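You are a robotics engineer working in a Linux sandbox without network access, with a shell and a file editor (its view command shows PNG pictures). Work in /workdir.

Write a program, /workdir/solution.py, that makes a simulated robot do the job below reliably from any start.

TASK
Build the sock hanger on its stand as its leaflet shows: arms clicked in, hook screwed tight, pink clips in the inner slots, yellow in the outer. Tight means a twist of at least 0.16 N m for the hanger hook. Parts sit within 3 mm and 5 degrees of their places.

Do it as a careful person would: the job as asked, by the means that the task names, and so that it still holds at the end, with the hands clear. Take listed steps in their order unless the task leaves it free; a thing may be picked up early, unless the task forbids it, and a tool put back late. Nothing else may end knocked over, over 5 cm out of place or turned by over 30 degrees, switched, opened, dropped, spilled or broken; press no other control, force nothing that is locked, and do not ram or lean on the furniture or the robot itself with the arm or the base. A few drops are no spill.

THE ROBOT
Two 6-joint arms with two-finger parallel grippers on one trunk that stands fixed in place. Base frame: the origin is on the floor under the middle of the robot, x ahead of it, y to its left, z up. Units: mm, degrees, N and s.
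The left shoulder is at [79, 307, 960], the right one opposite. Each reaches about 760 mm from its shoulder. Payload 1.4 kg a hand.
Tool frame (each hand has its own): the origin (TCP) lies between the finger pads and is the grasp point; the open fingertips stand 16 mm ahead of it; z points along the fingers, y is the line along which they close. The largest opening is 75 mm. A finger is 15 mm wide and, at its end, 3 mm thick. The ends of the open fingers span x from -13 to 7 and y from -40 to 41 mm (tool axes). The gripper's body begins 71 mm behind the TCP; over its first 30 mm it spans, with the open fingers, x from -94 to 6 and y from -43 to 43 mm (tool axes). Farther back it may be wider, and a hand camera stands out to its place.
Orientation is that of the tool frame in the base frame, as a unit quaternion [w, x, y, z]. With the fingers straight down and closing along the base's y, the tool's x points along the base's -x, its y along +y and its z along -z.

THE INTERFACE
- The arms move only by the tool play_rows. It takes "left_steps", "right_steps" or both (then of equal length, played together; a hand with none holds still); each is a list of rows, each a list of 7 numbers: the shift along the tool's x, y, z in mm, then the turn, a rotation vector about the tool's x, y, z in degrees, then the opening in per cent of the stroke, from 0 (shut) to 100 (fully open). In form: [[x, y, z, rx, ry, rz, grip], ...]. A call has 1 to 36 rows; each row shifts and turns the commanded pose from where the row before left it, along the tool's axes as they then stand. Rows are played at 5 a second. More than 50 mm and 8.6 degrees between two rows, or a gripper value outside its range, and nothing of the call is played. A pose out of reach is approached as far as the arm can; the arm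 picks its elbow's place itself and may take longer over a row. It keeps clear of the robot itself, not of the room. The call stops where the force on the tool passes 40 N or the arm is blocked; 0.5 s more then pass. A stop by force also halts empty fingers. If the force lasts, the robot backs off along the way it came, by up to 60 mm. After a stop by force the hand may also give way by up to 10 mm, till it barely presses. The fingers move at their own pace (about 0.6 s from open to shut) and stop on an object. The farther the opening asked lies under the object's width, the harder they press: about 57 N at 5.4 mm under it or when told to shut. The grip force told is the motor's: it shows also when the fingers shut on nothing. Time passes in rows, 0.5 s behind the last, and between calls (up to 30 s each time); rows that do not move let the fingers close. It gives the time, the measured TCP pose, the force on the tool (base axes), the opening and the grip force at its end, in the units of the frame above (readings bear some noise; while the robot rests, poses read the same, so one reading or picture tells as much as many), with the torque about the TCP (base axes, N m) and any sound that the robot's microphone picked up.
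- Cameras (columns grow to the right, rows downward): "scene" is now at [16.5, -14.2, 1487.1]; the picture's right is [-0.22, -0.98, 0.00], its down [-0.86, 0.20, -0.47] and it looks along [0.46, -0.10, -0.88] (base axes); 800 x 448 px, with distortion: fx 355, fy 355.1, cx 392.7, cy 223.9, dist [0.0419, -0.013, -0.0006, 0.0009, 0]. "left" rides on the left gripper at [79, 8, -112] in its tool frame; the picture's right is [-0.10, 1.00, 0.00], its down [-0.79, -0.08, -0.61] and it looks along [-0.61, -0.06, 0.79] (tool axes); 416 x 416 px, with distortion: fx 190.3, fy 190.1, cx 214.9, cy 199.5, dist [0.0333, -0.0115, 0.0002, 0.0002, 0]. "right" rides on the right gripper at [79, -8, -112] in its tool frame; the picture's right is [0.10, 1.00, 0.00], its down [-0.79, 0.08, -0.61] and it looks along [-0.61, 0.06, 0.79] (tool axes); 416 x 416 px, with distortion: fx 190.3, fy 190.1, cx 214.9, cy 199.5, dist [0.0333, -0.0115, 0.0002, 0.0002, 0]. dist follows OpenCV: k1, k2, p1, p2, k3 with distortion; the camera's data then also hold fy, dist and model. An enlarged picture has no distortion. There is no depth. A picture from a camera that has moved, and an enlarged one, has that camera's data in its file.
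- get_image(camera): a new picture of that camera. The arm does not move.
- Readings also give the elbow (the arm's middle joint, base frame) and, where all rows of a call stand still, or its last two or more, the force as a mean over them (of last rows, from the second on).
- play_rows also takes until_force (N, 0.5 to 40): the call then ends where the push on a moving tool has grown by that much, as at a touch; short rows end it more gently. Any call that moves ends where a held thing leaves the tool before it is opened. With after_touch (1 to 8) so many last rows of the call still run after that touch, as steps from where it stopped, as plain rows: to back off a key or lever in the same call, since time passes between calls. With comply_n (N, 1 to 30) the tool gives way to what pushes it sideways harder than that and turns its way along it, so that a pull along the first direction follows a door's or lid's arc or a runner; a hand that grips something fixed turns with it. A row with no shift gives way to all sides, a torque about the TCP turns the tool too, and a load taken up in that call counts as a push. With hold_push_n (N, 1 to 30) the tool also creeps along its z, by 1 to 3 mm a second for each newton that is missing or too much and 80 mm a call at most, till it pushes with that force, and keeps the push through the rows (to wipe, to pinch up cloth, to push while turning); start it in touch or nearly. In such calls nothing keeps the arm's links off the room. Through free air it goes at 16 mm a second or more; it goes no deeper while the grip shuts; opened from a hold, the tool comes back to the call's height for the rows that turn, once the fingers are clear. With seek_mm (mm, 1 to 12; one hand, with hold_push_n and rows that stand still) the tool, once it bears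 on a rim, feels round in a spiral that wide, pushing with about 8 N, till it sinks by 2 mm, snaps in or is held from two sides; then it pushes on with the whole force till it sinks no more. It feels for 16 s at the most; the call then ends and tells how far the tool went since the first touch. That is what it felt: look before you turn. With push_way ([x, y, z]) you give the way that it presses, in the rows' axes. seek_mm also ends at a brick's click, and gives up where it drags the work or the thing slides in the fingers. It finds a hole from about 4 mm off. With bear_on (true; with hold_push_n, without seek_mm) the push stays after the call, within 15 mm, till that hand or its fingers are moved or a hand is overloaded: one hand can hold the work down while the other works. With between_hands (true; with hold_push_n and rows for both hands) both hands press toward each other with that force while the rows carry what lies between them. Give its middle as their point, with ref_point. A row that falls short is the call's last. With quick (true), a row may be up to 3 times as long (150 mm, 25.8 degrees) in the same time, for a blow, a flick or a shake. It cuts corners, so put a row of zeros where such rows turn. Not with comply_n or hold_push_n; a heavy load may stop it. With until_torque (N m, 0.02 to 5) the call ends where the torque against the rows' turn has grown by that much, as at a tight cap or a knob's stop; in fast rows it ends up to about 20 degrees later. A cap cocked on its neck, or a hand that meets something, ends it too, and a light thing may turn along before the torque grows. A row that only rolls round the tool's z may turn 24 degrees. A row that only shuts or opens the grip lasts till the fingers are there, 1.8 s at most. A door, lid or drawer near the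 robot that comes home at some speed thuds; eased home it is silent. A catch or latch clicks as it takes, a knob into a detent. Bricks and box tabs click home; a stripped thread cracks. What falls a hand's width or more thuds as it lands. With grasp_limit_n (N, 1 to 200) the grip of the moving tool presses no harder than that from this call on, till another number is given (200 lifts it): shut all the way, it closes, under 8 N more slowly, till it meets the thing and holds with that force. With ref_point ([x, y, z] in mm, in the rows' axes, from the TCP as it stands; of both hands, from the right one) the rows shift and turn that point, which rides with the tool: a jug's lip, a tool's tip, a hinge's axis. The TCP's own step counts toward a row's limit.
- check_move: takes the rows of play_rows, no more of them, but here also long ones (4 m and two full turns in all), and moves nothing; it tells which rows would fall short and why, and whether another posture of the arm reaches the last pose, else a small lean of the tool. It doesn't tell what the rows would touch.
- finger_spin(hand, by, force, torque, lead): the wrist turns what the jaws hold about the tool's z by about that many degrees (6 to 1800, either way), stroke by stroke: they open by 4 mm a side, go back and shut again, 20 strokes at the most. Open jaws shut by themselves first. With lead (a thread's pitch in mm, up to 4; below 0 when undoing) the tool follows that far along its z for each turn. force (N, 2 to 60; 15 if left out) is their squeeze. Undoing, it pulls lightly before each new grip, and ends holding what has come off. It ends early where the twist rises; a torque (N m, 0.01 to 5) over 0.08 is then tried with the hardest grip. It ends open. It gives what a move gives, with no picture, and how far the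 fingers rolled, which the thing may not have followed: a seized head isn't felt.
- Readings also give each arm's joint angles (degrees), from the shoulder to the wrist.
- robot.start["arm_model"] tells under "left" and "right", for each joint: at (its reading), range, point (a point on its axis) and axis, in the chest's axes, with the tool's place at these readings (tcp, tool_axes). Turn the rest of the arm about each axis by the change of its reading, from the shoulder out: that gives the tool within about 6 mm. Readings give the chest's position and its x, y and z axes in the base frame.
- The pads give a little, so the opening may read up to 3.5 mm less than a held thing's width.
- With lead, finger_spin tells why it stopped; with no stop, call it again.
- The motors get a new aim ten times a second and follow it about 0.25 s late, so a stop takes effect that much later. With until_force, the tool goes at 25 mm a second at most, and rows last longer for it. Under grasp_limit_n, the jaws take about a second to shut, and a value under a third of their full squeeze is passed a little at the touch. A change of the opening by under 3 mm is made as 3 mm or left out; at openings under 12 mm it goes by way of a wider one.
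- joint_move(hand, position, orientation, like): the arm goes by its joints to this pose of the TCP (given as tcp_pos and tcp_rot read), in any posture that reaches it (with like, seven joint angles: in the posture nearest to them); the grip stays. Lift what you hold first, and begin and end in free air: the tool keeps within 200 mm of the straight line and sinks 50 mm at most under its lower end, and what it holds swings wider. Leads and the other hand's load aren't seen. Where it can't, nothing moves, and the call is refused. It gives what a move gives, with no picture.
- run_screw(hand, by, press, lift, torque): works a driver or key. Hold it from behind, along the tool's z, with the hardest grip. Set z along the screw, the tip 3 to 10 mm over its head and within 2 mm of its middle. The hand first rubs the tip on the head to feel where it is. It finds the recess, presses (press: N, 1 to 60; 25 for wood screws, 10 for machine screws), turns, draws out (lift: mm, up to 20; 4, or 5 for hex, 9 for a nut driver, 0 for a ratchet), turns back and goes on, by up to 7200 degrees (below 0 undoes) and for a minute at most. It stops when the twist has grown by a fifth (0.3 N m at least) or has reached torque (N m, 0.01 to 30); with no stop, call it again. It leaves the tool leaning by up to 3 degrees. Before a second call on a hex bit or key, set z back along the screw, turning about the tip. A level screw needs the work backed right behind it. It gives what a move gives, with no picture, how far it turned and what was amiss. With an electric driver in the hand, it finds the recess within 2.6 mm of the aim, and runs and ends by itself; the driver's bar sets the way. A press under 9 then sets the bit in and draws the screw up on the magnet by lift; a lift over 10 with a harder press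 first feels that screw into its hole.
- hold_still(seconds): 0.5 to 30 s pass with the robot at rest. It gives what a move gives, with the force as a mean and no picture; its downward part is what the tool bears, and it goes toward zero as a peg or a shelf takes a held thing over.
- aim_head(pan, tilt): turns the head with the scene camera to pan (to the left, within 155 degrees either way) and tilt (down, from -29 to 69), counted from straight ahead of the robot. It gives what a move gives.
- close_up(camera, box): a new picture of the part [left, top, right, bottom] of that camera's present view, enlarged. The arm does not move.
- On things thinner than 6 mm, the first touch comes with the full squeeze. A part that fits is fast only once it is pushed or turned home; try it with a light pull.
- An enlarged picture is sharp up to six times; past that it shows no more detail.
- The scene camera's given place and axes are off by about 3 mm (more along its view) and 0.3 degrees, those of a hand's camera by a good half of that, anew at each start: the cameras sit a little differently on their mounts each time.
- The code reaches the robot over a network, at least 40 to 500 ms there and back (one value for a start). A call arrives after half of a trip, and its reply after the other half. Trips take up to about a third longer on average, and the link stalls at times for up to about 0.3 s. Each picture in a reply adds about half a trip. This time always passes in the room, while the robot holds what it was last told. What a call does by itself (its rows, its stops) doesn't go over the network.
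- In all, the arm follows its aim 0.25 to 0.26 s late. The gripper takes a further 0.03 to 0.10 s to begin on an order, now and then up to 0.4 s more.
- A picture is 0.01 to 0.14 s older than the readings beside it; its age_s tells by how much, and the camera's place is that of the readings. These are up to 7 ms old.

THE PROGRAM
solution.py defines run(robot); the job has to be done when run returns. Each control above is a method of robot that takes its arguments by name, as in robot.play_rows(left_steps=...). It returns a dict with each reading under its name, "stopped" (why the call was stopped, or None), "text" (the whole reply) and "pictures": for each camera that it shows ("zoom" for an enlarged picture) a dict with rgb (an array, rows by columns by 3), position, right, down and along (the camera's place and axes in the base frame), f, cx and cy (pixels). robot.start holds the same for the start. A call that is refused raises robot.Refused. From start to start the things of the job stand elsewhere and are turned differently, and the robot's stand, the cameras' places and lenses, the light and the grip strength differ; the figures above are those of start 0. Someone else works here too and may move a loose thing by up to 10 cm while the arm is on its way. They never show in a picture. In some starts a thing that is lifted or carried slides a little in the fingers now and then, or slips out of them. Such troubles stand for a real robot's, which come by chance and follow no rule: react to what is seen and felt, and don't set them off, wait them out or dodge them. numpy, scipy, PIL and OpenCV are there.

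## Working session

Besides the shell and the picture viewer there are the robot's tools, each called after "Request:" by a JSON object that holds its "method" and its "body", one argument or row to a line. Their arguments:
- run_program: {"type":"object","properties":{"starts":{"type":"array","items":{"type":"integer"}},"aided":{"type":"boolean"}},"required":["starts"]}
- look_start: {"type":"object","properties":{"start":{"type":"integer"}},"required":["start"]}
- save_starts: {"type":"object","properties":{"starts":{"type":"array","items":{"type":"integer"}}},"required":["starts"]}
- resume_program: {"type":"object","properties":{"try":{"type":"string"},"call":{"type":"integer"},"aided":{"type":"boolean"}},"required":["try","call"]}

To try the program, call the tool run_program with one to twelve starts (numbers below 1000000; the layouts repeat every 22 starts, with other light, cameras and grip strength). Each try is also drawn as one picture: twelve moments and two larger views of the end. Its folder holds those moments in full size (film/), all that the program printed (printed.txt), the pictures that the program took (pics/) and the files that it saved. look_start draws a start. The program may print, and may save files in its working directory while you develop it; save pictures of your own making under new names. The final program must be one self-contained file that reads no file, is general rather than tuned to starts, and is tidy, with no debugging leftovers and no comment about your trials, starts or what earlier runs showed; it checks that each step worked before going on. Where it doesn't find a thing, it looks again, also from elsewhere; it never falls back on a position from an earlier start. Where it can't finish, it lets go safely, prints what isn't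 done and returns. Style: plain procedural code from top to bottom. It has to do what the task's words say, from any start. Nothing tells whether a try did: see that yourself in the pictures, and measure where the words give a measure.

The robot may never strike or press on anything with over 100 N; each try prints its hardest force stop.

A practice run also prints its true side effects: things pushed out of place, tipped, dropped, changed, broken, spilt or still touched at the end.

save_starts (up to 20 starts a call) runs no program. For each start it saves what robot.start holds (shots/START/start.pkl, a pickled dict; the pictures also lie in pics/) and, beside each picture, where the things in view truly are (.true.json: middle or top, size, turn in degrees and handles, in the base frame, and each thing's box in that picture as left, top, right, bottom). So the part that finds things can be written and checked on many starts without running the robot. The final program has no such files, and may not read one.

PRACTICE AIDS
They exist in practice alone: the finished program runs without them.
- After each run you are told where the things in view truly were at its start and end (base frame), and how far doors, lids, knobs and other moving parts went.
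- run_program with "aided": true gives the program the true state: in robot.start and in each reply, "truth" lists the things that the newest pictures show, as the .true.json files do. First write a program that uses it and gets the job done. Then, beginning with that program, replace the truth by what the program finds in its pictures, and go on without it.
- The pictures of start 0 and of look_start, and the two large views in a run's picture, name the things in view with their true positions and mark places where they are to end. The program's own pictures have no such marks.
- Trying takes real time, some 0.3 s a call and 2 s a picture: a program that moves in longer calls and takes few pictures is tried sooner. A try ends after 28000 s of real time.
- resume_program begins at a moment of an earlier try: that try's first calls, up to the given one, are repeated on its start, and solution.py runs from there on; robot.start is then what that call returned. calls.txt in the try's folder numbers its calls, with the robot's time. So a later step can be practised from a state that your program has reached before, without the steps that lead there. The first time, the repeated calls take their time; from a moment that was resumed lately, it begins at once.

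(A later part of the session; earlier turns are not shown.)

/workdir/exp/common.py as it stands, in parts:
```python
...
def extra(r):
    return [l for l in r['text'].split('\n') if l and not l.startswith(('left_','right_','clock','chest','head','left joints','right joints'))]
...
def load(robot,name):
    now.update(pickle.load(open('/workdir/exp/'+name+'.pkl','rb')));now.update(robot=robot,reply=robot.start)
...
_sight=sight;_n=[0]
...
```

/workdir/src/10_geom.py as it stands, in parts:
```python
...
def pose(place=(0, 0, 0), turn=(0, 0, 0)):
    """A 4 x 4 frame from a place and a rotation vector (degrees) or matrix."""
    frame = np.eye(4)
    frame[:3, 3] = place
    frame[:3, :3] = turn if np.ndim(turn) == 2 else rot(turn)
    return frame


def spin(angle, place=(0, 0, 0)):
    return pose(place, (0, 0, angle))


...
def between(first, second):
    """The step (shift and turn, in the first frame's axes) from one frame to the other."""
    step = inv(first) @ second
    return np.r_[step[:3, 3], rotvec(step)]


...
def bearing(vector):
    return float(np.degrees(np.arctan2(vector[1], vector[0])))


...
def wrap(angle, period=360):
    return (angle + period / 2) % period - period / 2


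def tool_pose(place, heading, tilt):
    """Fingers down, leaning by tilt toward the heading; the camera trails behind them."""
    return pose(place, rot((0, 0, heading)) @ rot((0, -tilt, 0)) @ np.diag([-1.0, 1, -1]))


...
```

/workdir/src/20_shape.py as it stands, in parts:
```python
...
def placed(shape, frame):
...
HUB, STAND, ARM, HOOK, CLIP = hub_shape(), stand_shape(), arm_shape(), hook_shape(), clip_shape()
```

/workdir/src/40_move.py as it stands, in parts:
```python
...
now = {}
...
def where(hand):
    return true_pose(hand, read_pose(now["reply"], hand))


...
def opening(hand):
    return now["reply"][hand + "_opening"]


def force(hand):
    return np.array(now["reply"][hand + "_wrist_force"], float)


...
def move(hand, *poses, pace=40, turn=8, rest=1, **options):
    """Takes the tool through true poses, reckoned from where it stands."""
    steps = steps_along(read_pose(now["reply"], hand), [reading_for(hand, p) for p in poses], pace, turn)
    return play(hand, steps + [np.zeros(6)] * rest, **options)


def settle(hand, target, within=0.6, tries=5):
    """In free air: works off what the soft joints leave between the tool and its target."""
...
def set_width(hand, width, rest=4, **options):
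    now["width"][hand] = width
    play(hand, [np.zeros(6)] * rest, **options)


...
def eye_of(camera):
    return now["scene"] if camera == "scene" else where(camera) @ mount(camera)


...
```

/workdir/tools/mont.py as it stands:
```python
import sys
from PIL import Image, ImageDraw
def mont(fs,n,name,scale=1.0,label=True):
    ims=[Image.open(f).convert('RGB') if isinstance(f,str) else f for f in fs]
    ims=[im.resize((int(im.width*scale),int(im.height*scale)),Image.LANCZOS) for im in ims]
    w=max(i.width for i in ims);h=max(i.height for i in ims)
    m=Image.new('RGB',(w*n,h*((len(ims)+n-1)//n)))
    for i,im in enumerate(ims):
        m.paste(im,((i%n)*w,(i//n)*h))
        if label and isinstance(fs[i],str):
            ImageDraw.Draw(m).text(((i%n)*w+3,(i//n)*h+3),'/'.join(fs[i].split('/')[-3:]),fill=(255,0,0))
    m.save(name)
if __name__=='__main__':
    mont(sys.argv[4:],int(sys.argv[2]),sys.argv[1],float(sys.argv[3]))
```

```bash
cd /workdir; cat src/30_fit.py src/40_move.py src/50_start.py
```

```text
# ---------------------------------------------------------------- fitting shapes to pictures
# "view" is a shape's frame in the camera's frame; "cover" lists solids, in the camera's frame, that may hide it.

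def hidden(points, eye, solids, margin):
    hit = np.zeros(len(points), bool)
    ways = eye - points
    for planes in solids:
        depth, rate = points @ planes[:, :3].T + planes[:, 3] - margin, ways @ planes[:, :3].T
        cross = -depth / np.where(rate == 0, 1e-9, rate)
        hit |= np.where(rate < 0, cross, 0).max(1).clip(0) < np.where(rate >= 0, cross, 1).min(1).clip(None, 1)
    return hit


def in_sight(picture, shape, view, cover=(), border=4):
    """The edge points that should show: their rows, spots and normals in the picture."""
    edges = shape[0]
    eye = inv(view)[:3, 3]
    ways = eye - edges[:, :3]
    ways /= np.linalg.norm(ways, axis=1)[:, None]
    a, b = (ways * edges[:, 6:9]).sum(1), (ways * edges[:, 9:12]).sum(1)
    points = apply(view, edges[:, :3])
    rows = np.flatnonzero(((a * b < 0) | ((edges[:, 12] == 0) & (np.minimum(a, b) > 0.15))) & (points[:, 2] > 20))
    spots = pixels(picture, points[rows])
    rows = rows[((spots > border) & (spots < np.array(picture["rgb"].shape[1::-1]) - border)).all(1)]
    rows = rows[~hidden(edges[rows, :3], eye, shape[1], -0.15)]
    rows = rows[~hidden(points[rows], np.zeros(3), cover, 1.0)]
    spots = pixels(picture, points[rows])
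    along = pixels(picture, apply(view, edges[rows, :3] + 0.3 * edges[rows, 3:6])) - spots
    along /= np.linalg.norm(along, axis=1)[:, None] + 1e-9
    return rows, spots, np.c_[-along[:, 1], along[:, 0]]


def toned(picture):
    """The picture smoothed, with its dark parts lifted."""
    if "toned" not in picture:
        picture["toned"] = 14 * np.sqrt(cv2.GaussianBlur(picture["rgb"].astype(np.float32), (0, 0), 0.8) + 20)
    return picture["toned"]


def nearest_edges(picture, spots, normals, span):
    """How far along its normal each spot is from an edge of the picture, and that edge's weight."""
    steps = np.arange(-span - 1, span + 1.01, 0.5)
    profile = 0
    for side in (-1.5, 0, 1.5):
        grid = ((spots + side * normals[:, ::-1] * (1, -1))[:, None] + steps[None, :, None] * normals[:, None]).astype(np.float32)
        profile = profile + cv2.remap(toned(picture), grid[..., 0], grid[..., 1], cv2.INTER_LINEAR, borderMode=cv2.BORDER_REPLICATE) / 3
    slope, steps = np.linalg.norm(profile[:, 2:] - profile[:, :-2], axis=2), steps[1:-1]
    peaks = (slope[:, 1:-1] >= slope[:, :-2]) & (slope[:, 1:-1] > slope[:, 2:])
    merit = peaks * np.minimum(slope[:, 1:-1], 18) * np.exp(-(steps[1:-1] / span) ** 2)
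    i, j = np.arange(len(spots)), merit.argmax(1) + 1
    a, b, c = slope[i, j - 1], slope[i, j], slope[i, j + 1]
    offsets = steps[j] + np.clip(0.25 * (a - c) / np.minimum(a - 2 * b + c, -1e-6), -0.5, 0.5)
    return offsets, np.clip((b - 2) / 8, 0, 1) * (merit.max(1) > 0)


def refine(picture, shape, view, cover=(), give=(10, 10, 10, 6, 6, 6), spans=(8, 6, 4, 3, 2, 2), start=None):
    """Pulls a shape onto the picture's edges; give is how far (mm, degrees) it may be from view.

    Returns the new view, the share of its edges found, their count and the fit's information matrix."""
    step = np.zeros(6) if start is None else between(view, start)
    stiffness = np.diag(1 / np.array(give, float) ** 2)
    for span in spans:
        now = nudged(view, step)
        rows, spots, normals = in_sight(picture, shape, now, cover)
        if len(rows) < 12:
            return dict(view=view, share=0.0, count=0, info=np.zeros((6, 6)))
        offsets, weights = nearest_edges(picture, spots, normals, span)
        points = shape[0][rows, :3]
        slopes = np.array([((pixels(picture, apply(nudged(view, step + d), points)) - spots) * normals).sum(1) / 0.01
                           for d in np.eye(6) * 0.01]).T
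        change, scale = np.zeros(6), max(0.5, span / 4)
        for k in range(8):
            trust = 0.3 * weights / (1 + ((slopes @ change - offsets) / (scale * (3 if k < 2 else 1))) ** 2)
            info = slopes.T @ (slopes * trust[:, None])
            change = np.linalg.solve(info + stiffness, slopes.T @ (trust * offsets) - stiffness @ step)
        step = step + change
    share = float(np.mean((abs(slopes @ change - offsets) < 1.2) & (weights > 0.15)))
    return dict(view=nudged(view, step), share=share, count=len(rows), info=info)


def edge_maps(picture, shrink):
    """For eight directions, how plainly the shrunk picture has an edge across each."""
    key = ("maps", shrink)
    if key not in picture:
        small = cv2.resize(toned(picture), None, fx=1 / shrink, fy=1 / shrink, interpolation=cv2.INTER_AREA)
        dx, dy = cv2.Sobel(small, cv2.CV_32F, 1, 0) / 4, cv2.Sobel(small, cv2.CV_32F, 0, 1) / 4
        slope = np.array([np.linalg.norm(dx * np.cos(a) + dy * np.sin(a), axis=2) for a in np.arange(8) * np.pi / 8], np.float32)
        plain = np.clip((slope - 2 * np.roll(slope, 4, 0) - 2) / 25, 0, 1)
        picture[key] = np.array([cv2.GaussianBlur(m, (0, 0), 1.0) for m in plain - 0.5 * plain.mean(0)])
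    return picture[key]


def slide(picture, shape, view, cover, reach, shrink):
    """The best of all sideways shifts of a view, up to reach pixels: its merit and the shifted view."""
    rows, spots, normals = in_sight(picture, shape, view, cover, -reach / 2)
    if len(rows) < 12:
        return -1.0, view
    pick = np.linspace(0, len(rows) - 1, min(len(rows), 240)).astype(int)
    n = int(reach / shrink) + 1
    maps = np.pad(edge_maps(picture, shrink), ((0, 0), (2 * n + 2,) * 2, (2 * n + 2,) * 2))
    cells = np.round((spots[pick] + 0.5) / shrink - 0.5).astype(int) + n + 2
    ways = np.round(np.arctan2(normals[pick, 1], normals[pick, 0]) * 8 / np.pi).astype(int) % 8
    merit = sum(maps[k, y:y + 2 * n + 1, x:x + 2 * n + 1] for k, (x, y) in zip(ways, cells)) / len(pick)
    shift = (np.array(np.unravel_index(merit.argmax(), merit.shape)[::-1]) - n) * shrink
    middle = apply(view, shape[0][rows, :3]).mean(0)
    way = rays(picture, pixels(picture, middle) + shift)[0]
    return float(merit.max()), pose(unit(way) * size(middle) - middle) @ view


def search(picture, shape, views, reach, cover=(), give=(10, 10, 10, 6, 6, 6), keep=2, grain=1.2):
    """The best fit among several guessed views, each of which may be off sideways by reach (mm)."""
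    scale = picture["f"] / apply(views[0], shape[0][:, :3].mean(0))[2]
    shrink = int(np.clip(round(grain * scale), 1, 8))
    tries = sorted((slide(picture, shape, v, cover, reach * scale, shrink) for v in views), key=lambda t: -t[0])
    spans = [s for s in (12, 8, 6, 4) if s <= 2 * shrink + 2] + [3, 3, 2, 2]
    return max((refine(picture, shape, v, cover, give, spans) for _, v in tries[:keep]), key=lambda fit: fit["share"])


# ---------------------------------------------------------------- where the hands truly are
# Each arm's errors: six joint offsets, the shoulder's shift (3) and lean (2), the camera's turn (3).

USUAL_ERRORS = np.array([0, 0, 0, 0, 0, 0, 2.1, 0, -2.2, 0, -1.0, 0, 0, 0])
ERROR_SPREAD = np.array([1, 0.6, 0.7, 2.5, 1.5, 2.5, 8, 5, 3, 0.15, 0.3, 0.15, 0.15, 0.15])

now = {}


class Trouble(Exception):
    """A step that did not work out."""


def footing(hand, errors):
    return pose(shoulder(hand) + errors[6:9], (*errors[9:11], 0)) @ pose(-shoulder(hand))


def true_pose(hand, reading, errors=None):
    errors = now["errors"][hand] if errors is None else errors
    q = joints_for(hand, reading)
    return footing(hand, errors) @ links(hand, q + errors[:6] + sag(hand, q))[-1] @ inv(links(hand, q)[-1]) @ reading


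def reading_for(hand, tool):
    """What the motors will read when the tool is truly at this pose."""
    errors = now["errors"][hand]
    tool = inv(footing(hand, errors)) @ tool
    q = joints_for(hand, tool)
    return links(hand, q - errors[:6] - sag(hand, q))[-1] @ inv(links(hand, q)[-1]) @ tool


def reserve(hand, tool):
    """Degrees left to the nearest joint limit; below zero the pose is out of reach."""
    errors = now["errors"][hand]
    q = joints_for(hand, inv(footing(hand, errors)) @ tool) - errors[:6]
    return float(min(np.min(q - JOINT_LOW), np.min(JOINT_HIGH - q)))


def where(hand):
    return true_pose(hand, read_pose(now["reply"], hand))


def mount(hand, errors=None):
    """The hand's camera in its tool's frame."""
    return now["mount"][hand] @ pose(turn=(now["errors"][hand] if errors is None else errors)[11:14])


def learn_from(hand, fit):
    """Adds a sight of the hub to what is known of an arm's errors."""
    noise = np.linalg.inv(fit["info"] + 1e-6 * np.eye(6)) + np.diag([0.6, 0.6, 0.4, 0.07, 0.07, 0.12]) ** 2
    sights = now["sights"][hand]
    sights.append((read_pose(now["reply"], hand), fit["view"], now["hub"], np.linalg.cholesky(np.linalg.inv(noise)).T))

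    def misses(errors):
        return np.concatenate([weigh @ between(view, inv(true_pose(hand, reading, errors) @ mount(hand, errors)) @ hub)
                               for reading, view, hub, weigh in sights])

    errors = now["errors"][hand]
    slopes = np.array([(misses(errors + d) - misses(errors)) / 0.01 for d in np.eye(14) * 0.01]).T
    for _ in range(4):
        miss = misses(errors)
        trust = np.repeat(1 / (1 + (miss.reshape(-1, 6) ** 2).sum(1) / 25), 6) if len(sights) > 3 else np.ones(len(miss))
        errors = errors - np.linalg.solve(slopes.T @ (slopes * trust[:, None]) + np.diag(ERROR_SPREAD ** -2.0),
                                          slopes.T @ (trust * miss) + (errors - USUAL_ERRORS) / ERROR_SPREAD ** 2)
    now["errors"][hand] = errors


# ---------------------------------------------------------------- moving

def opening(hand):
    return now["reply"][hand + "_opening"]


def force(hand):
    return np.array(now["reply"][hand + "_wrist_force"], float)


def play(hand, steps, **options):
    """Plays steps (tool axes) and tells whether all of them were played."""
    rows = [[*map(float, step), float(np.clip(now["width"][hand] / 0.75, 0, 100))] for step in steps]
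    for i in range(0, len(rows), 36):
        now["reply"] = now["robot"].play_rows(**{hand + "_steps": rows[i:i + 36]}, **options)
        if now["reply"]["stopped"]:
            return False
    return True


def steps_along(start, poses, pace, turn):
    steps = []
    for end in poses:
        whole = between(start, end)
        count = max(1, int(np.ceil(max(size(whole[:3]) / pace, size(whole[3:]) / turn))))
        frames = [nudged(start, whole * i / count) for i in range(count + 1)]
        steps += [between(a, b) for a, b in zip(frames, frames[1:])]
        start = end
    return steps


def move(hand, *poses, pace=40, turn=8, rest=1, **options):
    """Takes the tool through true poses, reckoned from where it stands."""
    steps = steps_along(read_pose(now["reply"], hand), [reading_for(hand, p) for p in poses], pace, turn)
    return play(hand, steps + [np.zeros(6)] * rest, **options)


def settle(hand, target, within=0.6, tries=5):
    """In free air: works off what the soft joints leave between the tool and its target."""
    for _ in range(tries):
        miss = between(where(hand), target)
        if size(miss[:3]) < within and size(miss[3:]) < within:
            break
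        move(hand, target, pace=20)


def set_width(hand, width, rest=4, **options):
    now["width"][hand] = width
    play(hand, [np.zeros(6)] * rest, **options)


# ---------------------------------------------------------------- looking

def close_up(camera, points, margin=6):
    """An enlarged picture that holds points given in the camera's frame."""
    lens = now["lens"][camera]
    frame = np.array(lens["rgb"].shape[1::-1], float)
    spots = pixels(lens, points[points[:, 2] > 20]).clip(0, frame)
    box = frame * np.clip(np.max((np.ptp(spots, axis=0) + 2 * margin) / frame), 1 / 6, 1)
    corner = np.clip((spots.min(0) + spots.max(0) - box) / 2, 0, frame - box)
    return now["robot"].close_up(camera=camera, box=[int(round(v)) for v in (*corner, *(corner + box))])["pictures"]["zoom"]


def eye_of(camera):
    return now["scene"] if camera == "scene" else where(camera) @ mount(camera)


def own_fingers(hand):
    return [part @ mount(hand) for part in finger_solids(opening(hand))]


def sight(camera, shape, guesses, reach, give, cover=(), focus=None):
    """Fits a shape near its guessed frames, off by up to reach (mm); cover lists solids in the base frame."""
    eye = eye_of(camera)
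    views = [inv(eye) @ guess for guess in guesses]
    points = np.vstack([apply(view, shape[0][::5, :3] if focus is None else focus) for view in views])
    if np.median(points[:, 2]) < 40:
        return dict(frame=guesses[0], view=views[0], share=0.0, count=0, info=np.zeros((6, 6)))
    picture = close_up(camera, points, 3 + reach * now["lens"][camera]["f"] / np.median(points[:, 2]))
    cover = [part @ eye for part in cover] + (own_fingers(camera) if camera in HANDS else [])
    fit = search(picture, shape, views, reach, cover, give)
    return dict(fit, frame=eye @ fit["view"], picture=picture, cover=cover)


# ---------------------------------------------------------------- getting ready

TABLE, HUB_TOP = 720.0, 809.5


def rest_pose(hand):
    return tool_pose((250, 480 * SIDE[hand], 1010), 10 * SIDE[hand], 10)


def overhead(picture, height, cell):
    """The scene picture redrawn as a plan of the level at this height; rows run along x."""
    x, y = np.meshgrid(np.arange(150, 850, cell), np.arange(-520, 520, cell), indexing="ij")
    spots = pixels(picture, apply(inv(now["scene"]), np.c_[x.ravel(), y.ravel(), np.full(x.size, height)]))
    spots = spots.reshape(*x.shape, 2).astype(np.float32)
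    return cv2.remap(picture["rgb"], spots[..., 0], spots[..., 1], cv2.INTER_LINEAR), np.dstack([x, y])


def find_hub(picture):
    plan, places = overhead(picture, HUB_TOP, 2.0)
    x, y = np.meshgrid(np.arange(-22, 23) * 2.0, np.arange(-22, 23) * 2.0, indexing="ij")
    scores = []
    for yaw in range(0, 60, 10):
        angle, radius = np.radians(wrap(np.degrees(np.arctan2(y, x)) - yaw, 60)), np.hypot(x, y)
        face = (radius < 38) & ~((abs(radius * np.cos(angle) - 24) < 9.3) & (abs(radius * np.sin(angle)) < 6.4))
        scores.append(cv2.matchTemplate(plan.min(2).astype(np.float32), cv2.GaussianBlur(face.astype(np.float32), (0, 0), 1),
                                        cv2.TM_CCOEFF_NORMED))
    scores, shape = np.array(scores), joined(HUB, STAND)
    for _ in range(4):
        k, i, j = np.unravel_index(scores.argmax(), scores.shape)
        scores[:, max(0, i - 15):i + 15, max(0, j - 15):j + 15] = -1
        view = inv(now["scene"]) @ spin(10 * k, (*places[i + 22, j + 22], HUB_TOP))
        fit = search(close_up("scene", apply(view, shape[0][:, :3])), shape, [view, view @ spin(5), view @ spin(-5)], 10,
                     give=(10, 10, 0.01, 0.01, 0.01, 6))
        hub = now["scene"] @ fit["view"]
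        if fit["share"] > 0.55:
            way = hub[:3, 3] - now["scene"][:3, 3]
            return spin(bearing(hub[:3, 0]), hub[:3, 3] + way * (HUB_TOP - hub[2, 3]) / way[2])
    raise Trouble("the hub was not found")


def find_mount(hand):
    """Finds where the hand's camera sits from its picture of the open fingertips against the wall."""
    given = now["mount"][hand]
    for heading, tilt in ((0, 55), (-25, 62), (-10, 30)):
        move(hand, tool_pose((330, 480 * SIDE[hand], 1030), heading * SIDE[hand], tilt), rest=2)
        shape = fingertip_shape(opening(hand))
        picture = close_up(hand, apply(inv(given), shape[0][:, :3]), 12)
        fit = search(picture, shape, [pose((0, 0, d)) @ inv(given) for d in (-6, -3, 0, 3, 6)], 6,
                     give=(4, 4, 4, 0.05, 0.05, 0.05), grain=0.6)
        if fit["share"] > 0.8:
            now["mount"][hand] = pose(inv(fit["view"])[:3, 3], given[:3, :3])
            return


def sight_hub(hand, reach, shape, cover=()):
    """Fits the hub in the hand's camera, where it may be off by reach (mm)."""
    view = inv(eye_of(hand)) @ now["hub"]
    picture = close_up(hand, apply(view, shape[0][:, :3]), 4 + reach * now["lens"][hand]["f"] / view[2, 3])
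    give = np.array([1, 1, 1, 0.4, 0.4, 0.4]) * min(reach, 10)
    return search(picture, shape, [view], reach, own_fingers(hand) + list(cover), give)


def learn_arm(hand):
    """Views the hub from several postures to learn how the arm truly stands."""
    hub, shape = now["hub"][:3, 3], joined(HUB, STAND)
    outward = bearing(hub - shoulder(hand))
    for around, back, height, swing, tilt in ((0, 130, 130, 0, 20), (0, 70, 90, 25, 30), (25, 150, 90, 45, 0), (50, 100, 110, -10, 10),
                                              (-20, 90, 90, -20, 45), (-25, 160, 80, -45, -5), (-50, 110, 110, 5, 20)):
        way = outward + around
        target = tool_pose(hub + rot((0, 0, way)) @ (-back, 0, height), way + swing, tilt)
        while reserve(hand, target) < 8:
            target = pose(rot((0, 0, outward)) @ (-10, 0, 0)) @ target
        move(hand, target, rest=2)
        for reach in ((45, 4) if len(now["sights"][hand]) < 1 else (15,) if len(now["sights"][hand]) < 3 else (8,)):
            fit = sight_hub(hand, reach, shape)
            if fit["share"] > 0.65:
                learn_from(hand, fit)
    if len(now["sights"][hand]) < 4:
        raise Trouble("the %s hand's camera does not make out the hub" % hand)
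    move(hand, rest_pose(hand))


def get_ready(robot):
    start = robot.start
    now.update(robot=robot, reply=start, lens=start["pictures"], width={h: 75 for h in HANDS}, sights={h: [] for h in HANDS},
               errors={h: USUAL_ERRORS for h in HANDS},
               mount={h: inv(read_pose(start, h)) @ camera_pose(start["pictures"][h]) for h in HANDS})
    for hand in HANDS:
        find_mount(hand)
        move(hand, rest_pose(hand))
    now["reply"] = robot.aim_head(pan=0, tilt=55)
    picture = robot.get_image(camera="scene")["pictures"]["scene"]
    now["scene"] = camera_pose(picture)
    now["hub"] = find_hub(picture)
    for hand in HANDS:
        learn_arm(hand)
```

```bash
cd /workdir; cat exp/common.py exp/m2.py exp/m3.py exp/m4.py tools/dev.py tools/build.sh tools/shots.py
```

```text
import pickle,os,time
np.set_printoptions(precision=2,suppress=True,linewidth=170)
def extra(r):
    return [l for l in r['text'].split('\n') if l and not l.startswith(('left_','right_','clock','chest','head','left joints','right joints'))]
def show(h,tag='',T=None):
    r=now['reply'];W=where(h)
    print(tag,h[0],'t',r['clock'],W[:3,3],'' if T is None else np.r_[W[:3,3]-T[:3,3],rotvec(W@inv(T))],'F',force(h),r[h+'_ft_torque'],'op',opening(h),r[h+'_finger_force'],r['stopped'] or '',extra(r) or '')
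def save(name):
    pickle.dump({k:v for k,v in now.items() if k!='robot'},open('/workdir/exp/'+name+'.pkl','wb'))
def load(robot,name):
    now.update(pickle.load(open('/workdir/exp/'+name+'.pkl','rb')));now.update(robot=robot,reply=robot.start)
shots=[]
def snap(cam,P,r,tag=''):
    C=eye_of(cam);pts=apply(inv(C),np.array(P,float)+np.vstack([np.eye(3),-np.eye(3)])*r)
    p=close_up(cam,pts,2);shots.append((tag,p,C,{h:(where(h),opening(h)) for h in HANDS},cam))
    pickle.dump(shots,open('shots.pkl','wb'));return p
def draw(p,m,X,cover=(),scale=2,im=None,col=(255,0,0)):
    if im is None:im=cv2.resize(p['rgb'],None,fx=scale,fy=scale,interpolation=cv2.INTER_CUBIC)
    for u in in_sight(p,m,X,cover)[1]:
        cv2.circle(im,tuple(int(v) for v in((u+.5)*scale-.5)*16),12,col,-1,cv2.LINE_AA,4)
    return im
_sight=sight;_n=[0]
def sight(camera,shape,guesses,reach,give,cover=(),focus=None):
    f=_sight(camera,shape,guesses,reach,give,cover,focus);_n[0]+=1
    if 'picture' in f:
        im=draw(f['picture'],shape,f['view'],f['cover']);cv2.putText(im,f"{_n[0]} {f['share']:.2f} {f['count']}",(5,30),0,1,(0,255,0),2)
        cv2.imwrite(f'fit{_n[0]:03d}.jpg',im[:,:,::-1])
    print('   fit',_n[0],camera,round(f['share'],2),f['count'],between(guesses[0],f['frame']))
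    return f
def grip_on(F,x,z,hd,tilt):
    T=F@tool_pose((x,0,z),hd,tilt);return T@pose((-5.5 if tilt>0 else 6 if tilt<0 else 0,0,-16))
def run(robot):
    get_ready(robot);save('s7');h='left';hub=now['hub'];print(now['errors'],len(open('../../exp/m2.py').read()))
    for c,k,gx,tilt in(((402,273),-1,28,25),((370,237),0,34,25)):
        A=spin(-41,(*c,738))@pose((-75.5,1.5,-.35));G=grip_on(EYE,gx,1.5,0,tilt);now['width'][h]=28
        move(h,raised(A@G,120),raised(A@G,25));settle(h,raised(A@G,25))
        A=sight(h,ARM,[A],6,(4,4,3,1,1,3),focus=column(oblong(15,90,-12,9),-10,9))['frame']
        move(h,A@G,pace=10);settle(h,A@G);set_width(h,0);show(h,'grip',A@G)
        move(h,raised(A@G,40),pace=15);move(h,raised(A@G,140))
        held=inv(where(h))@sight(h,ARM,[where(h)@inv(G)],4,(3,.5,3,1,3,1),focus=column(oblong(15,60,-6,6),-10,9))['frame']
        P=hub@spin(60*k);T=P@inv(held);print('reserve',reserve(h,T))
        move(h,raised(T,60),raised(T,16));settle(h,raised(T,16));show(h,'above',raised(T,16))
        for i in range(2):
            Af=sight(h,ARM,[where(h)@held],2,(1,.5,1,.5,1,.5),focus=column(oblong(15,60,-6,6),-10,9))['frame'];held=inv(where(h))@Af
            Hf=sight(h,HUB,[hub],4,(3,3,3,.5,.5,1),placed(ARM,Af)[1])['frame']
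            T=Hf@spin(60*k)@inv(held);print('rel',between(Hf@spin(60*k),Af))
            settle(h,raised(T,14),.4)
        snap(h,hub[:3,3],40,'above')
        for i in range(13):
            play(h,[np.r_[where(h)[:3,:3].T@(0,0,-2.5),0,0,0],np.zeros(6)]);show(h,i,T)
            if i%4==3:snap(h,hub[:3,3],40,'down')
            if now['reply']['stopped'] or force(h)[2]>30:break
        play(h,[np.r_[where(h)[:3,:3].T@(0,0,4),0,0,0],np.zeros(6)]);show(h,'up',T)
        play(h,[np.r_[where(h)[:3,:3].T@(0,0,4),0,0,0],np.zeros(6)]);show(h,'up',T)
        set_width(h,18);show(h,'open',T)
        move(h,raised(T,40),pace=15)
        Hf=sight(h,HUB,[hub],4,(3,3,3,.5,.5,1),placed(ARM,P)[1])['frame'];Af=sight(h,ARM,[P],5,(3,3,3,2,2,2),placed(HUB,hub)[1])['frame'];print('seat',between(Hf@spin(60*k),Af))
        move(h,pose((-80,30,60))@T)
def run(robot):
    load(robot,'s7');h='left';hub=now['hub'];now['width'][h]=0;T=where(h);P=hub@spin(-60)
    show(h,'start',T)
    for n in(15,20,25,30):
        play(h,[np.zeros(6)]*8,hold_push_n=n,push_way=[float(v) for v in where(h)[:3,:3].T@(0,0,-1)]);show(h,n,T)
        if 'click' in now['reply']['text']:break
    print(now['reply']['text'])
    for i in range(3):
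        play(h,[np.r_[where(h)[:3,:3].T@(0,0,4),0,0,0],np.zeros(6)]);show(h,'up',T)
    set_width(h,18);show(h,'open',T)
    move(h,raised(T,40),pace=15)
    Hf=sight(h,HUB,[hub],4,(3,3,3,.5,.5,1),placed(ARM,P)[1])['frame'];Af=sight(h,ARM,[P],5,(3,3,3,2,2,2),placed(HUB,hub)[1])['frame'];print('seat',between(Hf@spin(-60),Af))
def down(h):return [float(v) for v in where(h)[:3,:3].T@(0,0,-1)]
def state(h,hub,K,tag):
    Hf=sight(h,HUB,[hub,hub@spin(-5),hub@spin(-10)],4,(3,3,3,2,2,5),placed(HOOK,K)[1]+placed(ARM,hub@spin(-60))[1])['frame'];Kf=sight(h,HOOK,[K,K@spin(10),K@spin(-10)],5,(3,3,3,3,3,8))['frame']
    print(tag,'hub',between(hub,Hf),'hook',between(Hf,Kf));return Kf
def run(robot):
    load(robot,'s7');h='left';hub=now['hub'];now['width'][h]=55
    K=spin(102.5,(456,146,720));tilt=35
    T=tool_pose(K[:3,3]+(0,0,11.5),-50,tilt)@pose((0,0,-8))
    move(h,pose((-100,50,60))@where(h),raised(T,100),raised(T,40));settle(h,raised(T,40))
    K=sight(h,HOOK,[K],6,(4,4,2,.5,.5,5))['frame']
    T=tool_pose(K[:3,3]+(0,0,11.5),-50,tilt)@pose((0,0,-8))
    move(h,T,pace=12);settle(h,T);set_width(h,0);show(h,'grip',T);G=inv(T)@K
    move(h,raised(T,30),pace=12);move(h,raised(T,140))
    G=inv(where(h))@sight(h,HOOK,[where(h)@G],3,(2,1,2,2,2,3))['frame']
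    def tool_for(H,z,hd):
        T=H@pose((0,0,z))@inv(G);return H@spin(hd-bearing(-T[:3,0]))@inv(H)@T
    T=tool_for(hub,26,25);print([reserve(h,tool_for(hub,20,a)) for a in range(-90,50,10)])
    move(h,raised(T,20),T);settle(h,T)
    for i in range(2):
        Kf=sight(h,HOOK,[where(h)@G],2,(1,1,1,1,1,2))['frame'];G=inv(where(h))@Kf
        Hf=sight(h,HUB,[hub],4,(3,3,3,.5,.5,1),placed(HOOK,Kf)[1])['frame'];print('rel',between(Hf,Kf))
        settle(h,tool_for(Hf,24,25),.4)
    for i in range(8):
        play(h,[np.r_[np.array(down(h))*2,0,0,0],np.zeros(6)]);show(h,i,tool_for(Hf,0,25))
        if force(h)[2]>6:break
    state(h,hub,where(h)@G,'on')
    for a in(5,-15,-35,-55,-75):
        A=where(h);c=spin(0,(A@G)[:3,3]);move(h,*[c@spin(-5*j)@inv(c)@A for j in range(1,5)],hold_push_n=4,push_way=down(h));show(h,a,tool_for(Hf,0,a))
    K=state(h,hub,where(h)@G,'turned')
    set_width(h,60);K=state(h,hub,K,'open')
    pickle.dump((K,G),open('/workdir/exp/k.pkl','wb'))
import glob,json,pickle,sys,time,os
for _f in sorted(glob.glob('/workdir/src/*.py')): exec(compile(open(_f).read(),_f,'exec'))
from PIL import Image
sys.path.insert(0,'/workdir/tools')
from mont import mont
np.set_printoptions(precision=2,suppress=True,linewidth=170)
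def loadpic(f):
    p=json.load(open(f.replace('.png','.json')))
    p['rgb']=cv2.imread(f)[:,:,::-1].copy()
    return p
def draw(p,m,X,cover=(),scale=2,im=None,col=(255,0,0)):
    if im is None:im=cv2.resize(p['rgb'],None,fx=scale,fy=scale,interpolation=cv2.INTER_CUBIC)
    for u in in_sight(p,m,X,cover)[1]:
        cv2.circle(im,tuple(int(v) for v in((u+.5)*scale-.5)*16),12,col,-1,cv2.LINE_AA,4)
    return im
def sheet(ims,n,scale=1,name='/tmp/a.png'):
    mont([Image.fromarray(i) if isinstance(i,np.ndarray) else i for i in ims],n,name,scale)
import inspect
def defaults(fn):return {k:v.default for k,v in inspect.signature(fn).parameters.items() if v.default is not inspect._empty}
_ns=[];_mode=[None,0]
def edge(start,end,first,second,curved=False):
    start,end=np.array(start,float),np.array(end,float);n=max(1,round(size(end-start)/1.2))
    if _mode[0]=='rec':_ns.append(n)
    if _mode[0]=='play':n=_ns[_mode[1]];_mode[1]+=1
    return [[*(start+(end-start)*(i+.5)/n),*unit(end-start),*first,*second,curved] for i in range(n)]
def bundle(fn,par,free,obs,Xs,spans,sig=None,psig=3):
    """obs: (picture, group, args, cover, pre) ; view = pre@Xs[group]"""
    X0=list(Xs);par=dict(par);p0=dict(par);nf=len(free);D=np.zeros((len(Xs),6));sig=np.array(sig if sig is not None else [[10]*6]*len(Xs),float)
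    for span in spans:
        cache={};A=[];b=[];w=[]
        for p,g,args,cover,pre in obs:
            if args not in cache:
                _ns.clear();_mode[0]='rec';m=fn(*args,**par);J=[]
                for k in free:
                    _mode[:]=['play',0];J.append((fn(*args,**{**par,k:par[k]+.01})[0][:,:3]-m[0][:,:3]))
                _mode[0]=None;cache[args]=m,J
            m,J=cache[args];X=pre@nudged(X0[g],D[g])
            rows,spots,nn=in_sight(p,m,X,cover)
            if len(rows)<5:continue
            off,wt=nearest_edges(p,spots,nn,span);P=m[0][rows,:3]
            a=np.zeros((len(rows),nf+6*len(Xs)))
            for i,j in enumerate(J):a[:,i]=((pixels(p,apply(X,P+j[rows]))-spots)*nn).sum(1)/.01
            for i,d in enumerate(np.eye(6)*.01):a[:,nf+6*g+i]=((pixels(p,apply(pre@nudged(X0[g],D[g]+d),P))-spots)*nn).sum(1)/.01
            A.append(a);b.append(off);w.append(wt)
        A=np.vstack(A);b=np.concatenate(b);w=np.concatenate(w);K=1/np.r_[[psig]*nf,sig.ravel()]**2;cur=np.r_[[par[k]-p0[k] for k in free],D.ravel()];c=np.zeros(len(K))
        for k in range(10):
            t=.5*w/(1+((A@c-b)/(max(.5,span/4)*(3 if k<3 else 1)))**2)
            c=np.linalg.solve(A.T@(A*t[:,None])+np.diag(K),A.T@(t*b)-K*cur)
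        for k,v in zip(free,c):par[k]+=v
        D+=c[nf:].reshape(-1,6)
    print({k:round(float(v),2) for k,v in par.items()},'share',np.mean((abs(A@c-b)<1)&(w>.15)).round(2))
    return par,[nudged(X,d) for X,d in zip(X0,D)],D
#!/bin/bash
# build.sh [experiment.py]
cd /workdir; cat src/*.py "$@" > solution.py; python3 -m py_compile solution.py && wc -l solution.py
exec(open('/workdir/tools/dev.py').read())
S=pickle.load(open(sys.argv[1]+'/shots.pkl','rb'));idx=eval(sys.argv[2]) if len(sys.argv)>2 else range(len(S))
ims=[]
for i in idx:
    im=S[i][1]['rgb'].copy()
    if im.shape[1]>416:im=im[16:432,192:608].copy()
    cv2.putText(im,f'{i} {S[i][0]}',(3,14),0,.5,(255,0,0));ims.append(im)
sheet(ims,int(sys.argv[3]) if len(sys.argv)>3 else 4,float(sys.argv[4]) if len(sys.argv)>4 else 1)
```

```bash
cd /workdir; ls runs/016_start7; tail -30 runs/016_start7/printed.txt; tail -5 runs/016_start7/calls.txt; nproc; free -g
```

```text
calls.txt
film
film.png
fit001.jpg
fit002.jpg
fit003.jpg
fit004.jpg
fit005.jpg
fit006.jpg
fit007.jpg
fit008.jpg
fit009.jpg
fit010.jpg
fit011.jpg
fit012.jpg
pics
printed.txt
solution.py
grip l t 130.0 [446.87 148.87 737.9 ] [-1.3   0.04 -0.1   0.22  0.28 -0.23] F [-0.3  1.  -0.9] [0.01, -0.05, -0.01] op 36.8 52.3  
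   fit 2 left 0.65 258 [-1.81 -0.71 -0.79  0.13  0.29  0.16]
[33.38715591589866, 44.363309650462426, 53.458243134606185, 60.71339161379121, 66.14957591050158, 69.80677481952293, 71.72968930333319, 71.94931102704501, 70.47238816896309, 67.28025191070958, 62.33683488699994, 55.60495199244624, 47.06315429249627, 36.68943597937068]
   fit 3 left 0.66 260 [-0.15 -0.33 -0.29 -0.13 -0.24 -0.21]
   fit 4 left 0.89 551 [ 0.8   0.11  0.69 -0.11 -0.07  0.6 ]
rel [ -1.36   1.2   25.     1.18  -0.57 162.56]
   fit 5 left 0.69 259 [ 0.07  0.06  0.02  0.05 -0.06  0.1 ]
   fit 6 left 0.89 518 [ 1.09 -0.09  1.02 -0.13 -0.12  0.52]
rel [ -2.14   2.4   20.13   0.65  -0.3  162.68]
0 l t 152.9 [539.55  90.4  851.67] [-0.81  0.91 22.04  0.26  0.23  0.19] F [-0.5 -0.4  1.7] [0.0, 0.03, -0.01] op 36.8 52.1  
1 l t 153.9 [538.56  90.83 849.39] [-1.79  1.33 19.77  0.27  0.35  0.1 ] F [ 1.  -0.4  1.8] [-0.05, 0.04, 0.03] op 36.8 51.7  
2 l t 154.9 [538.58  90.35 847.05] [-1.77  0.85 17.43  0.16  0.21  0.16] F [ 1.9 -1.2  1.4] [0.03, 0.04, -0.04] op 36.8 52.3  
3 l t 156.0 [539.09  89.96 845.32] [-1.26  0.46 15.69  0.06  0.14  0.16] F [-3.3  2.   0.3] [0.03, 0.04, -0.01] op 36.8 52.5  
4 l t 157.0 [539.2   89.28 844.31] [-1.15 -0.22 14.69  0.09  0.19  0.03] F [0.1 0.2 3.6] [0.04, 0.21, 0.0] op 36.8 52.2  
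5 l t 158.0 [539.92  90.55 843.84] [-0.43  1.05 14.21  0.49 -0.09  0.12] F [ 3.5 -3.2  5.3] [-0.01, 0.21, -0.04] op 36.8 52.0  
6 l t 159.0 [539.75  89.77 843.4 ] [-0.6   0.28 13.77  0.58 -0.33  0.02] F [ 1.7 -1.8  8.1] [-0.06, 0.25, -0.05] op 36.8 52.1  
   fit 7 left 0.98 441 [ 0.53  0.25 -1.18 -0.08 -0.1   0.14]
   fit 8 left 0.72 255 [-2.14 -0.67 -0.22 -0.12  1.1  -0.38]
on hub [ 0.53  0.25 -1.18 -0.08 -0.1   0.14] hook [  2.48   0.25  15.85  -2.18  -0.65 162.73]
5 l t 161.2 [539.72  92.82 843.2 ] [-0.03  1.08 13.58  0.56 -0.79  0.79] F [ 2.1 -2.5  7.5] [-0.03, 0.09, 0.07] op 36.8 52.7  
-15 l t 162.8 [540.16  94.85 843.2 ] [ 0.2   0.8  13.59  0.07 -0.55  0.77] F [-2.8 -0.5  6. ] [0.04, -0.05, 0.08] op 36.8 51.7  
-35 l t 164.4 [540.8   96.75 843.06] [-0.14  0.6  13.45 -0.43 -0.51  0.23] F [-6.5  1.7  4.7] [0.1, -0.06, 0.05] op 36.8 51.9  
-55 l t 166.0 [542.33  98.14 843.05] [-0.24  0.34 13.43 -0.75 -0.22  0.24] F [-1.6  0.6  6.8] [0.23, -0.01, 0.06] op 36.8 51.8  
-75 l t 167.6 [544.31  98.37 842.92] [-0.37 -0.41 13.3  -0.84  0.29  0.08] F [-8.9  1.6  5.4] [0.11, -0.19, 0.07] op 36.8 51.8  
   fit 9 left 0.96 481 [ 0.05 -0.26 -1.34  0.01  0.56 -0.07]
   fit 10 left 0.7 258 [-2.82 -1.06 -0.73 -0.03  0.71 -1.  ]
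turned hub [ 0.05 -0.26 -1.34  0.01  0.56 -0.07] hook [-0.04 -3.38 15.07 -1.32  0.93 62.39]
   fit 11 left 0.95 492 [ 0.56  0.4  -0.83 -0.16 -0.01 -0.27]
   fit 12 left 0.68 291 [ 0.85  0.18  0.93 -0.69  0.21 -0.09]
open hub [ 0.56  0.4  -0.83 -0.16 -0.01 -0.27] hook [-0.14 -3.24 15.45 -1.59  1.15 62.52]
146 167.7 s close_up
147 168.0 s close_up
148 169.8 s play_rows
149 169.9 s close_up
150 170.2 s close_up
2
               total        used        free      shared  buff/cache   available
Mem:               3           0           3           0           0           3
Swap:              0           0           0
```

View /workdir/start0/pics/000_scene.png

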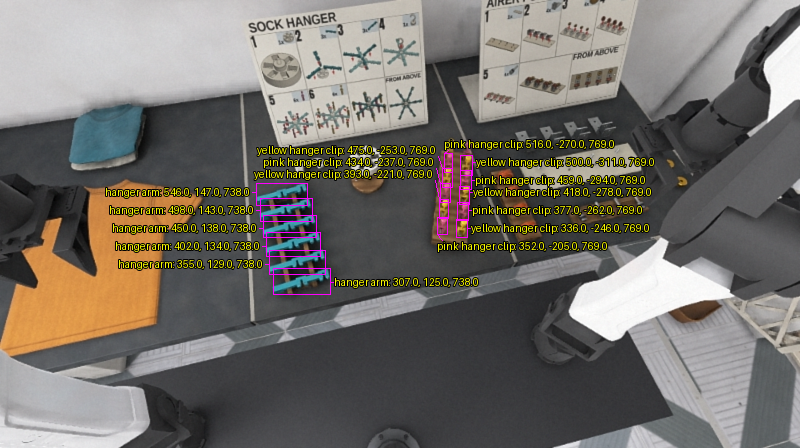

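```bash
cd /workdir; python3 tools/mont.py /tmp/a.png 3 0.6 runs/016_start7/fit00{6,7,8}.jpg runs/016_start7/fit0{10,11,12}.jpg
```

```text
(no output)
```

View /tmp/a.png

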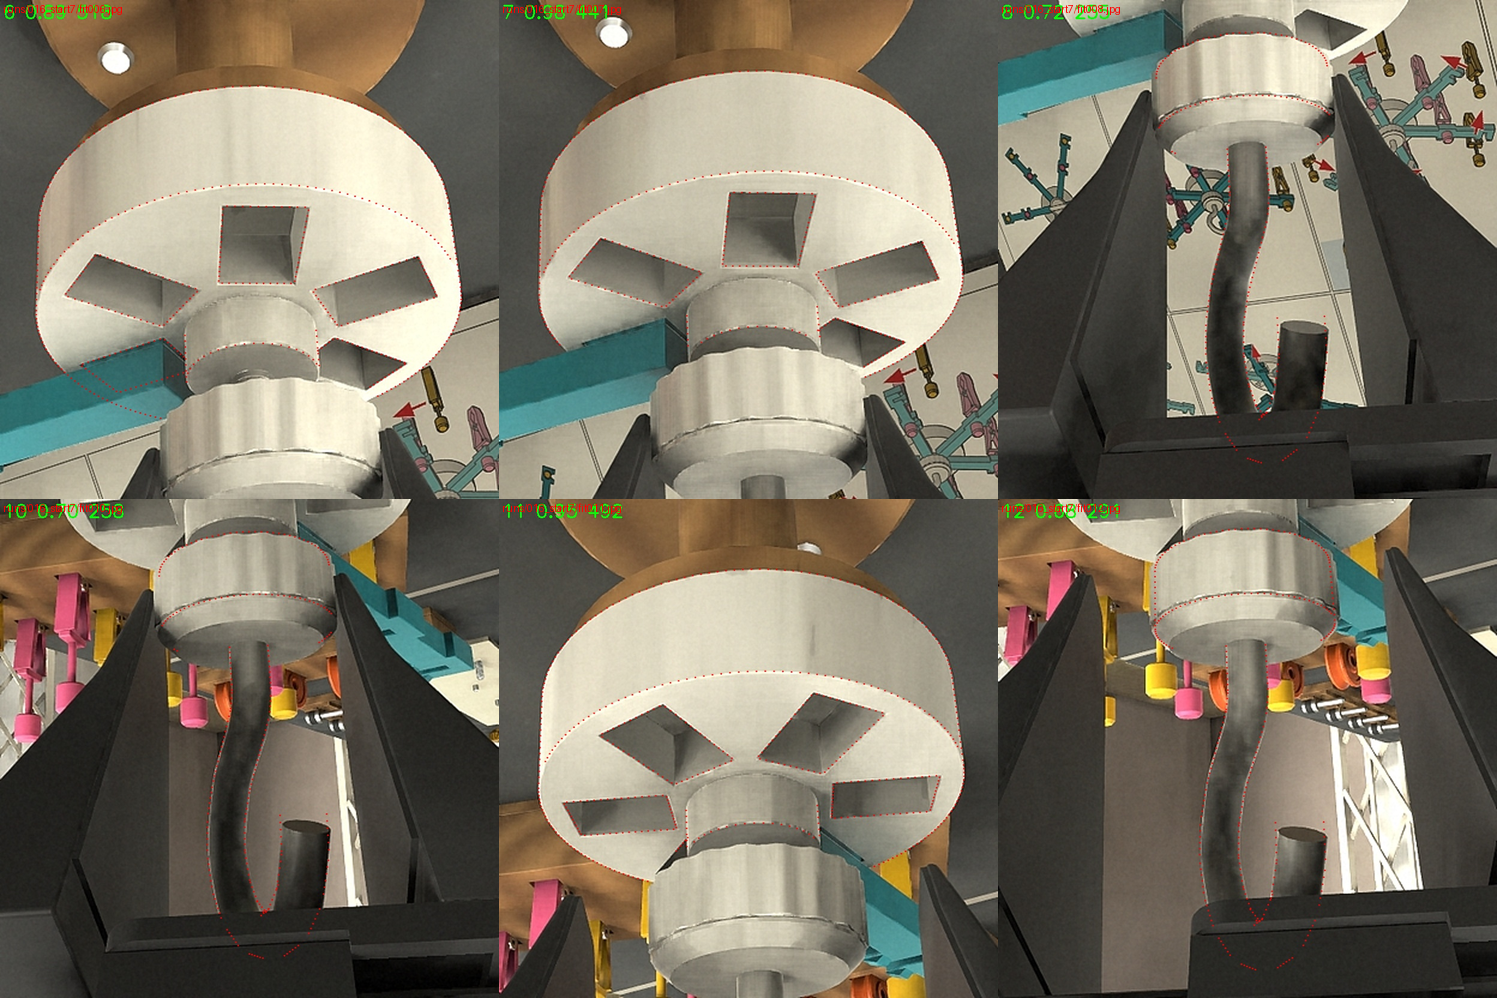

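```bash
cd /workdir; cat > exp/m5.py <<'EOF'
def down(h):return [float(v) for v in where(h)[:3,:3].T@(0,0,-1)]
log=[]
def run(robot):
    load(robot,'s7');h='left';hub=now['hub'];now['width'][h]=60
    K,G=pickle.load(open('/workdir/exp/k.pkl','rb'));yaw=bearing(K[:3,0]);z=14.0;tw=0
    def tool(hd,z):return tool_pose(hub[:3,3]+(0,0,z+10),hd,35)@pose((0,0,-8))
    def state(tag):
        nonlocal tw
        Kg=spin(yaw,hub[:3,3]+(0,0,z))
        f=_sight(h,HUB,[hub@spin(tw+d) for d in(0,-5,-10,5)],4,(3,3,3,2,2,5),placed(HOOK,Kg)[1]+placed(ARM,hub@spin(tw-60))[1]);Hf=f['frame']
        g=_sight(h,HOOK,[Kg,Kg@spin(10),Kg@spin(-10)],5,(3,3,3,3,3,8));Kf=g['frame'];tw=between(hub,Hf)[5]
        log.append((tag,f,g,eye_of(h),opening(h)));r=now['reply']
        print(tag,'hub %.2f'%f['share'],between(hub,Hf),'hook %.2f'%g['share'],between(Hf,Kf)[[2,5]],'hd %.1f'%bearing(-where(h)[:3,0]),force(h),r[h+'_ft_torque'][2],opening(h),r['stopped'] or '',extra(r) or '')
        return bearing(Kf[:3,0])
    hd=-75
    for stroke in range(16):
        set_width(h,70,rest=3)
        top=max(a for a in range(-40,41,5) if abs(wrap(yaw-a,180))<=40)
        move(h,*[tool(a,z) for a in np.linspace(hd,top,12)[1:]]);settle(h,tool(top,z));hd=top
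        yaw=state('open')
        set_width(h,0);state('shut')
        while hd>-80:
            d=20 if abs(tw)<2 else 5
            A=where(h);c=spin(0,hub[:3,3]);move(h,*[tool(hd-d*j/4,z) for j in range(1,5)]);hd-=d;yaw-=d
            yaw=state(stroke)
            if 'crack' in now['reply']['text'] or abs(tw)>25:break
        z=max(9.7,z-.5)
        if abs(tw)>2:break
    set_width(h,70);state('end')
    for l in log:
        for f in l[1:3]:
            for k in list(f['picture']):
                if k=='toned' or isinstance(k,tuple):del f['picture'][k]
    pickle.dump(log,open('log.pkl','wb'))
EOF
tools/build.sh exp/common.py exp/m5.py
```

```text
740 solution.py
```

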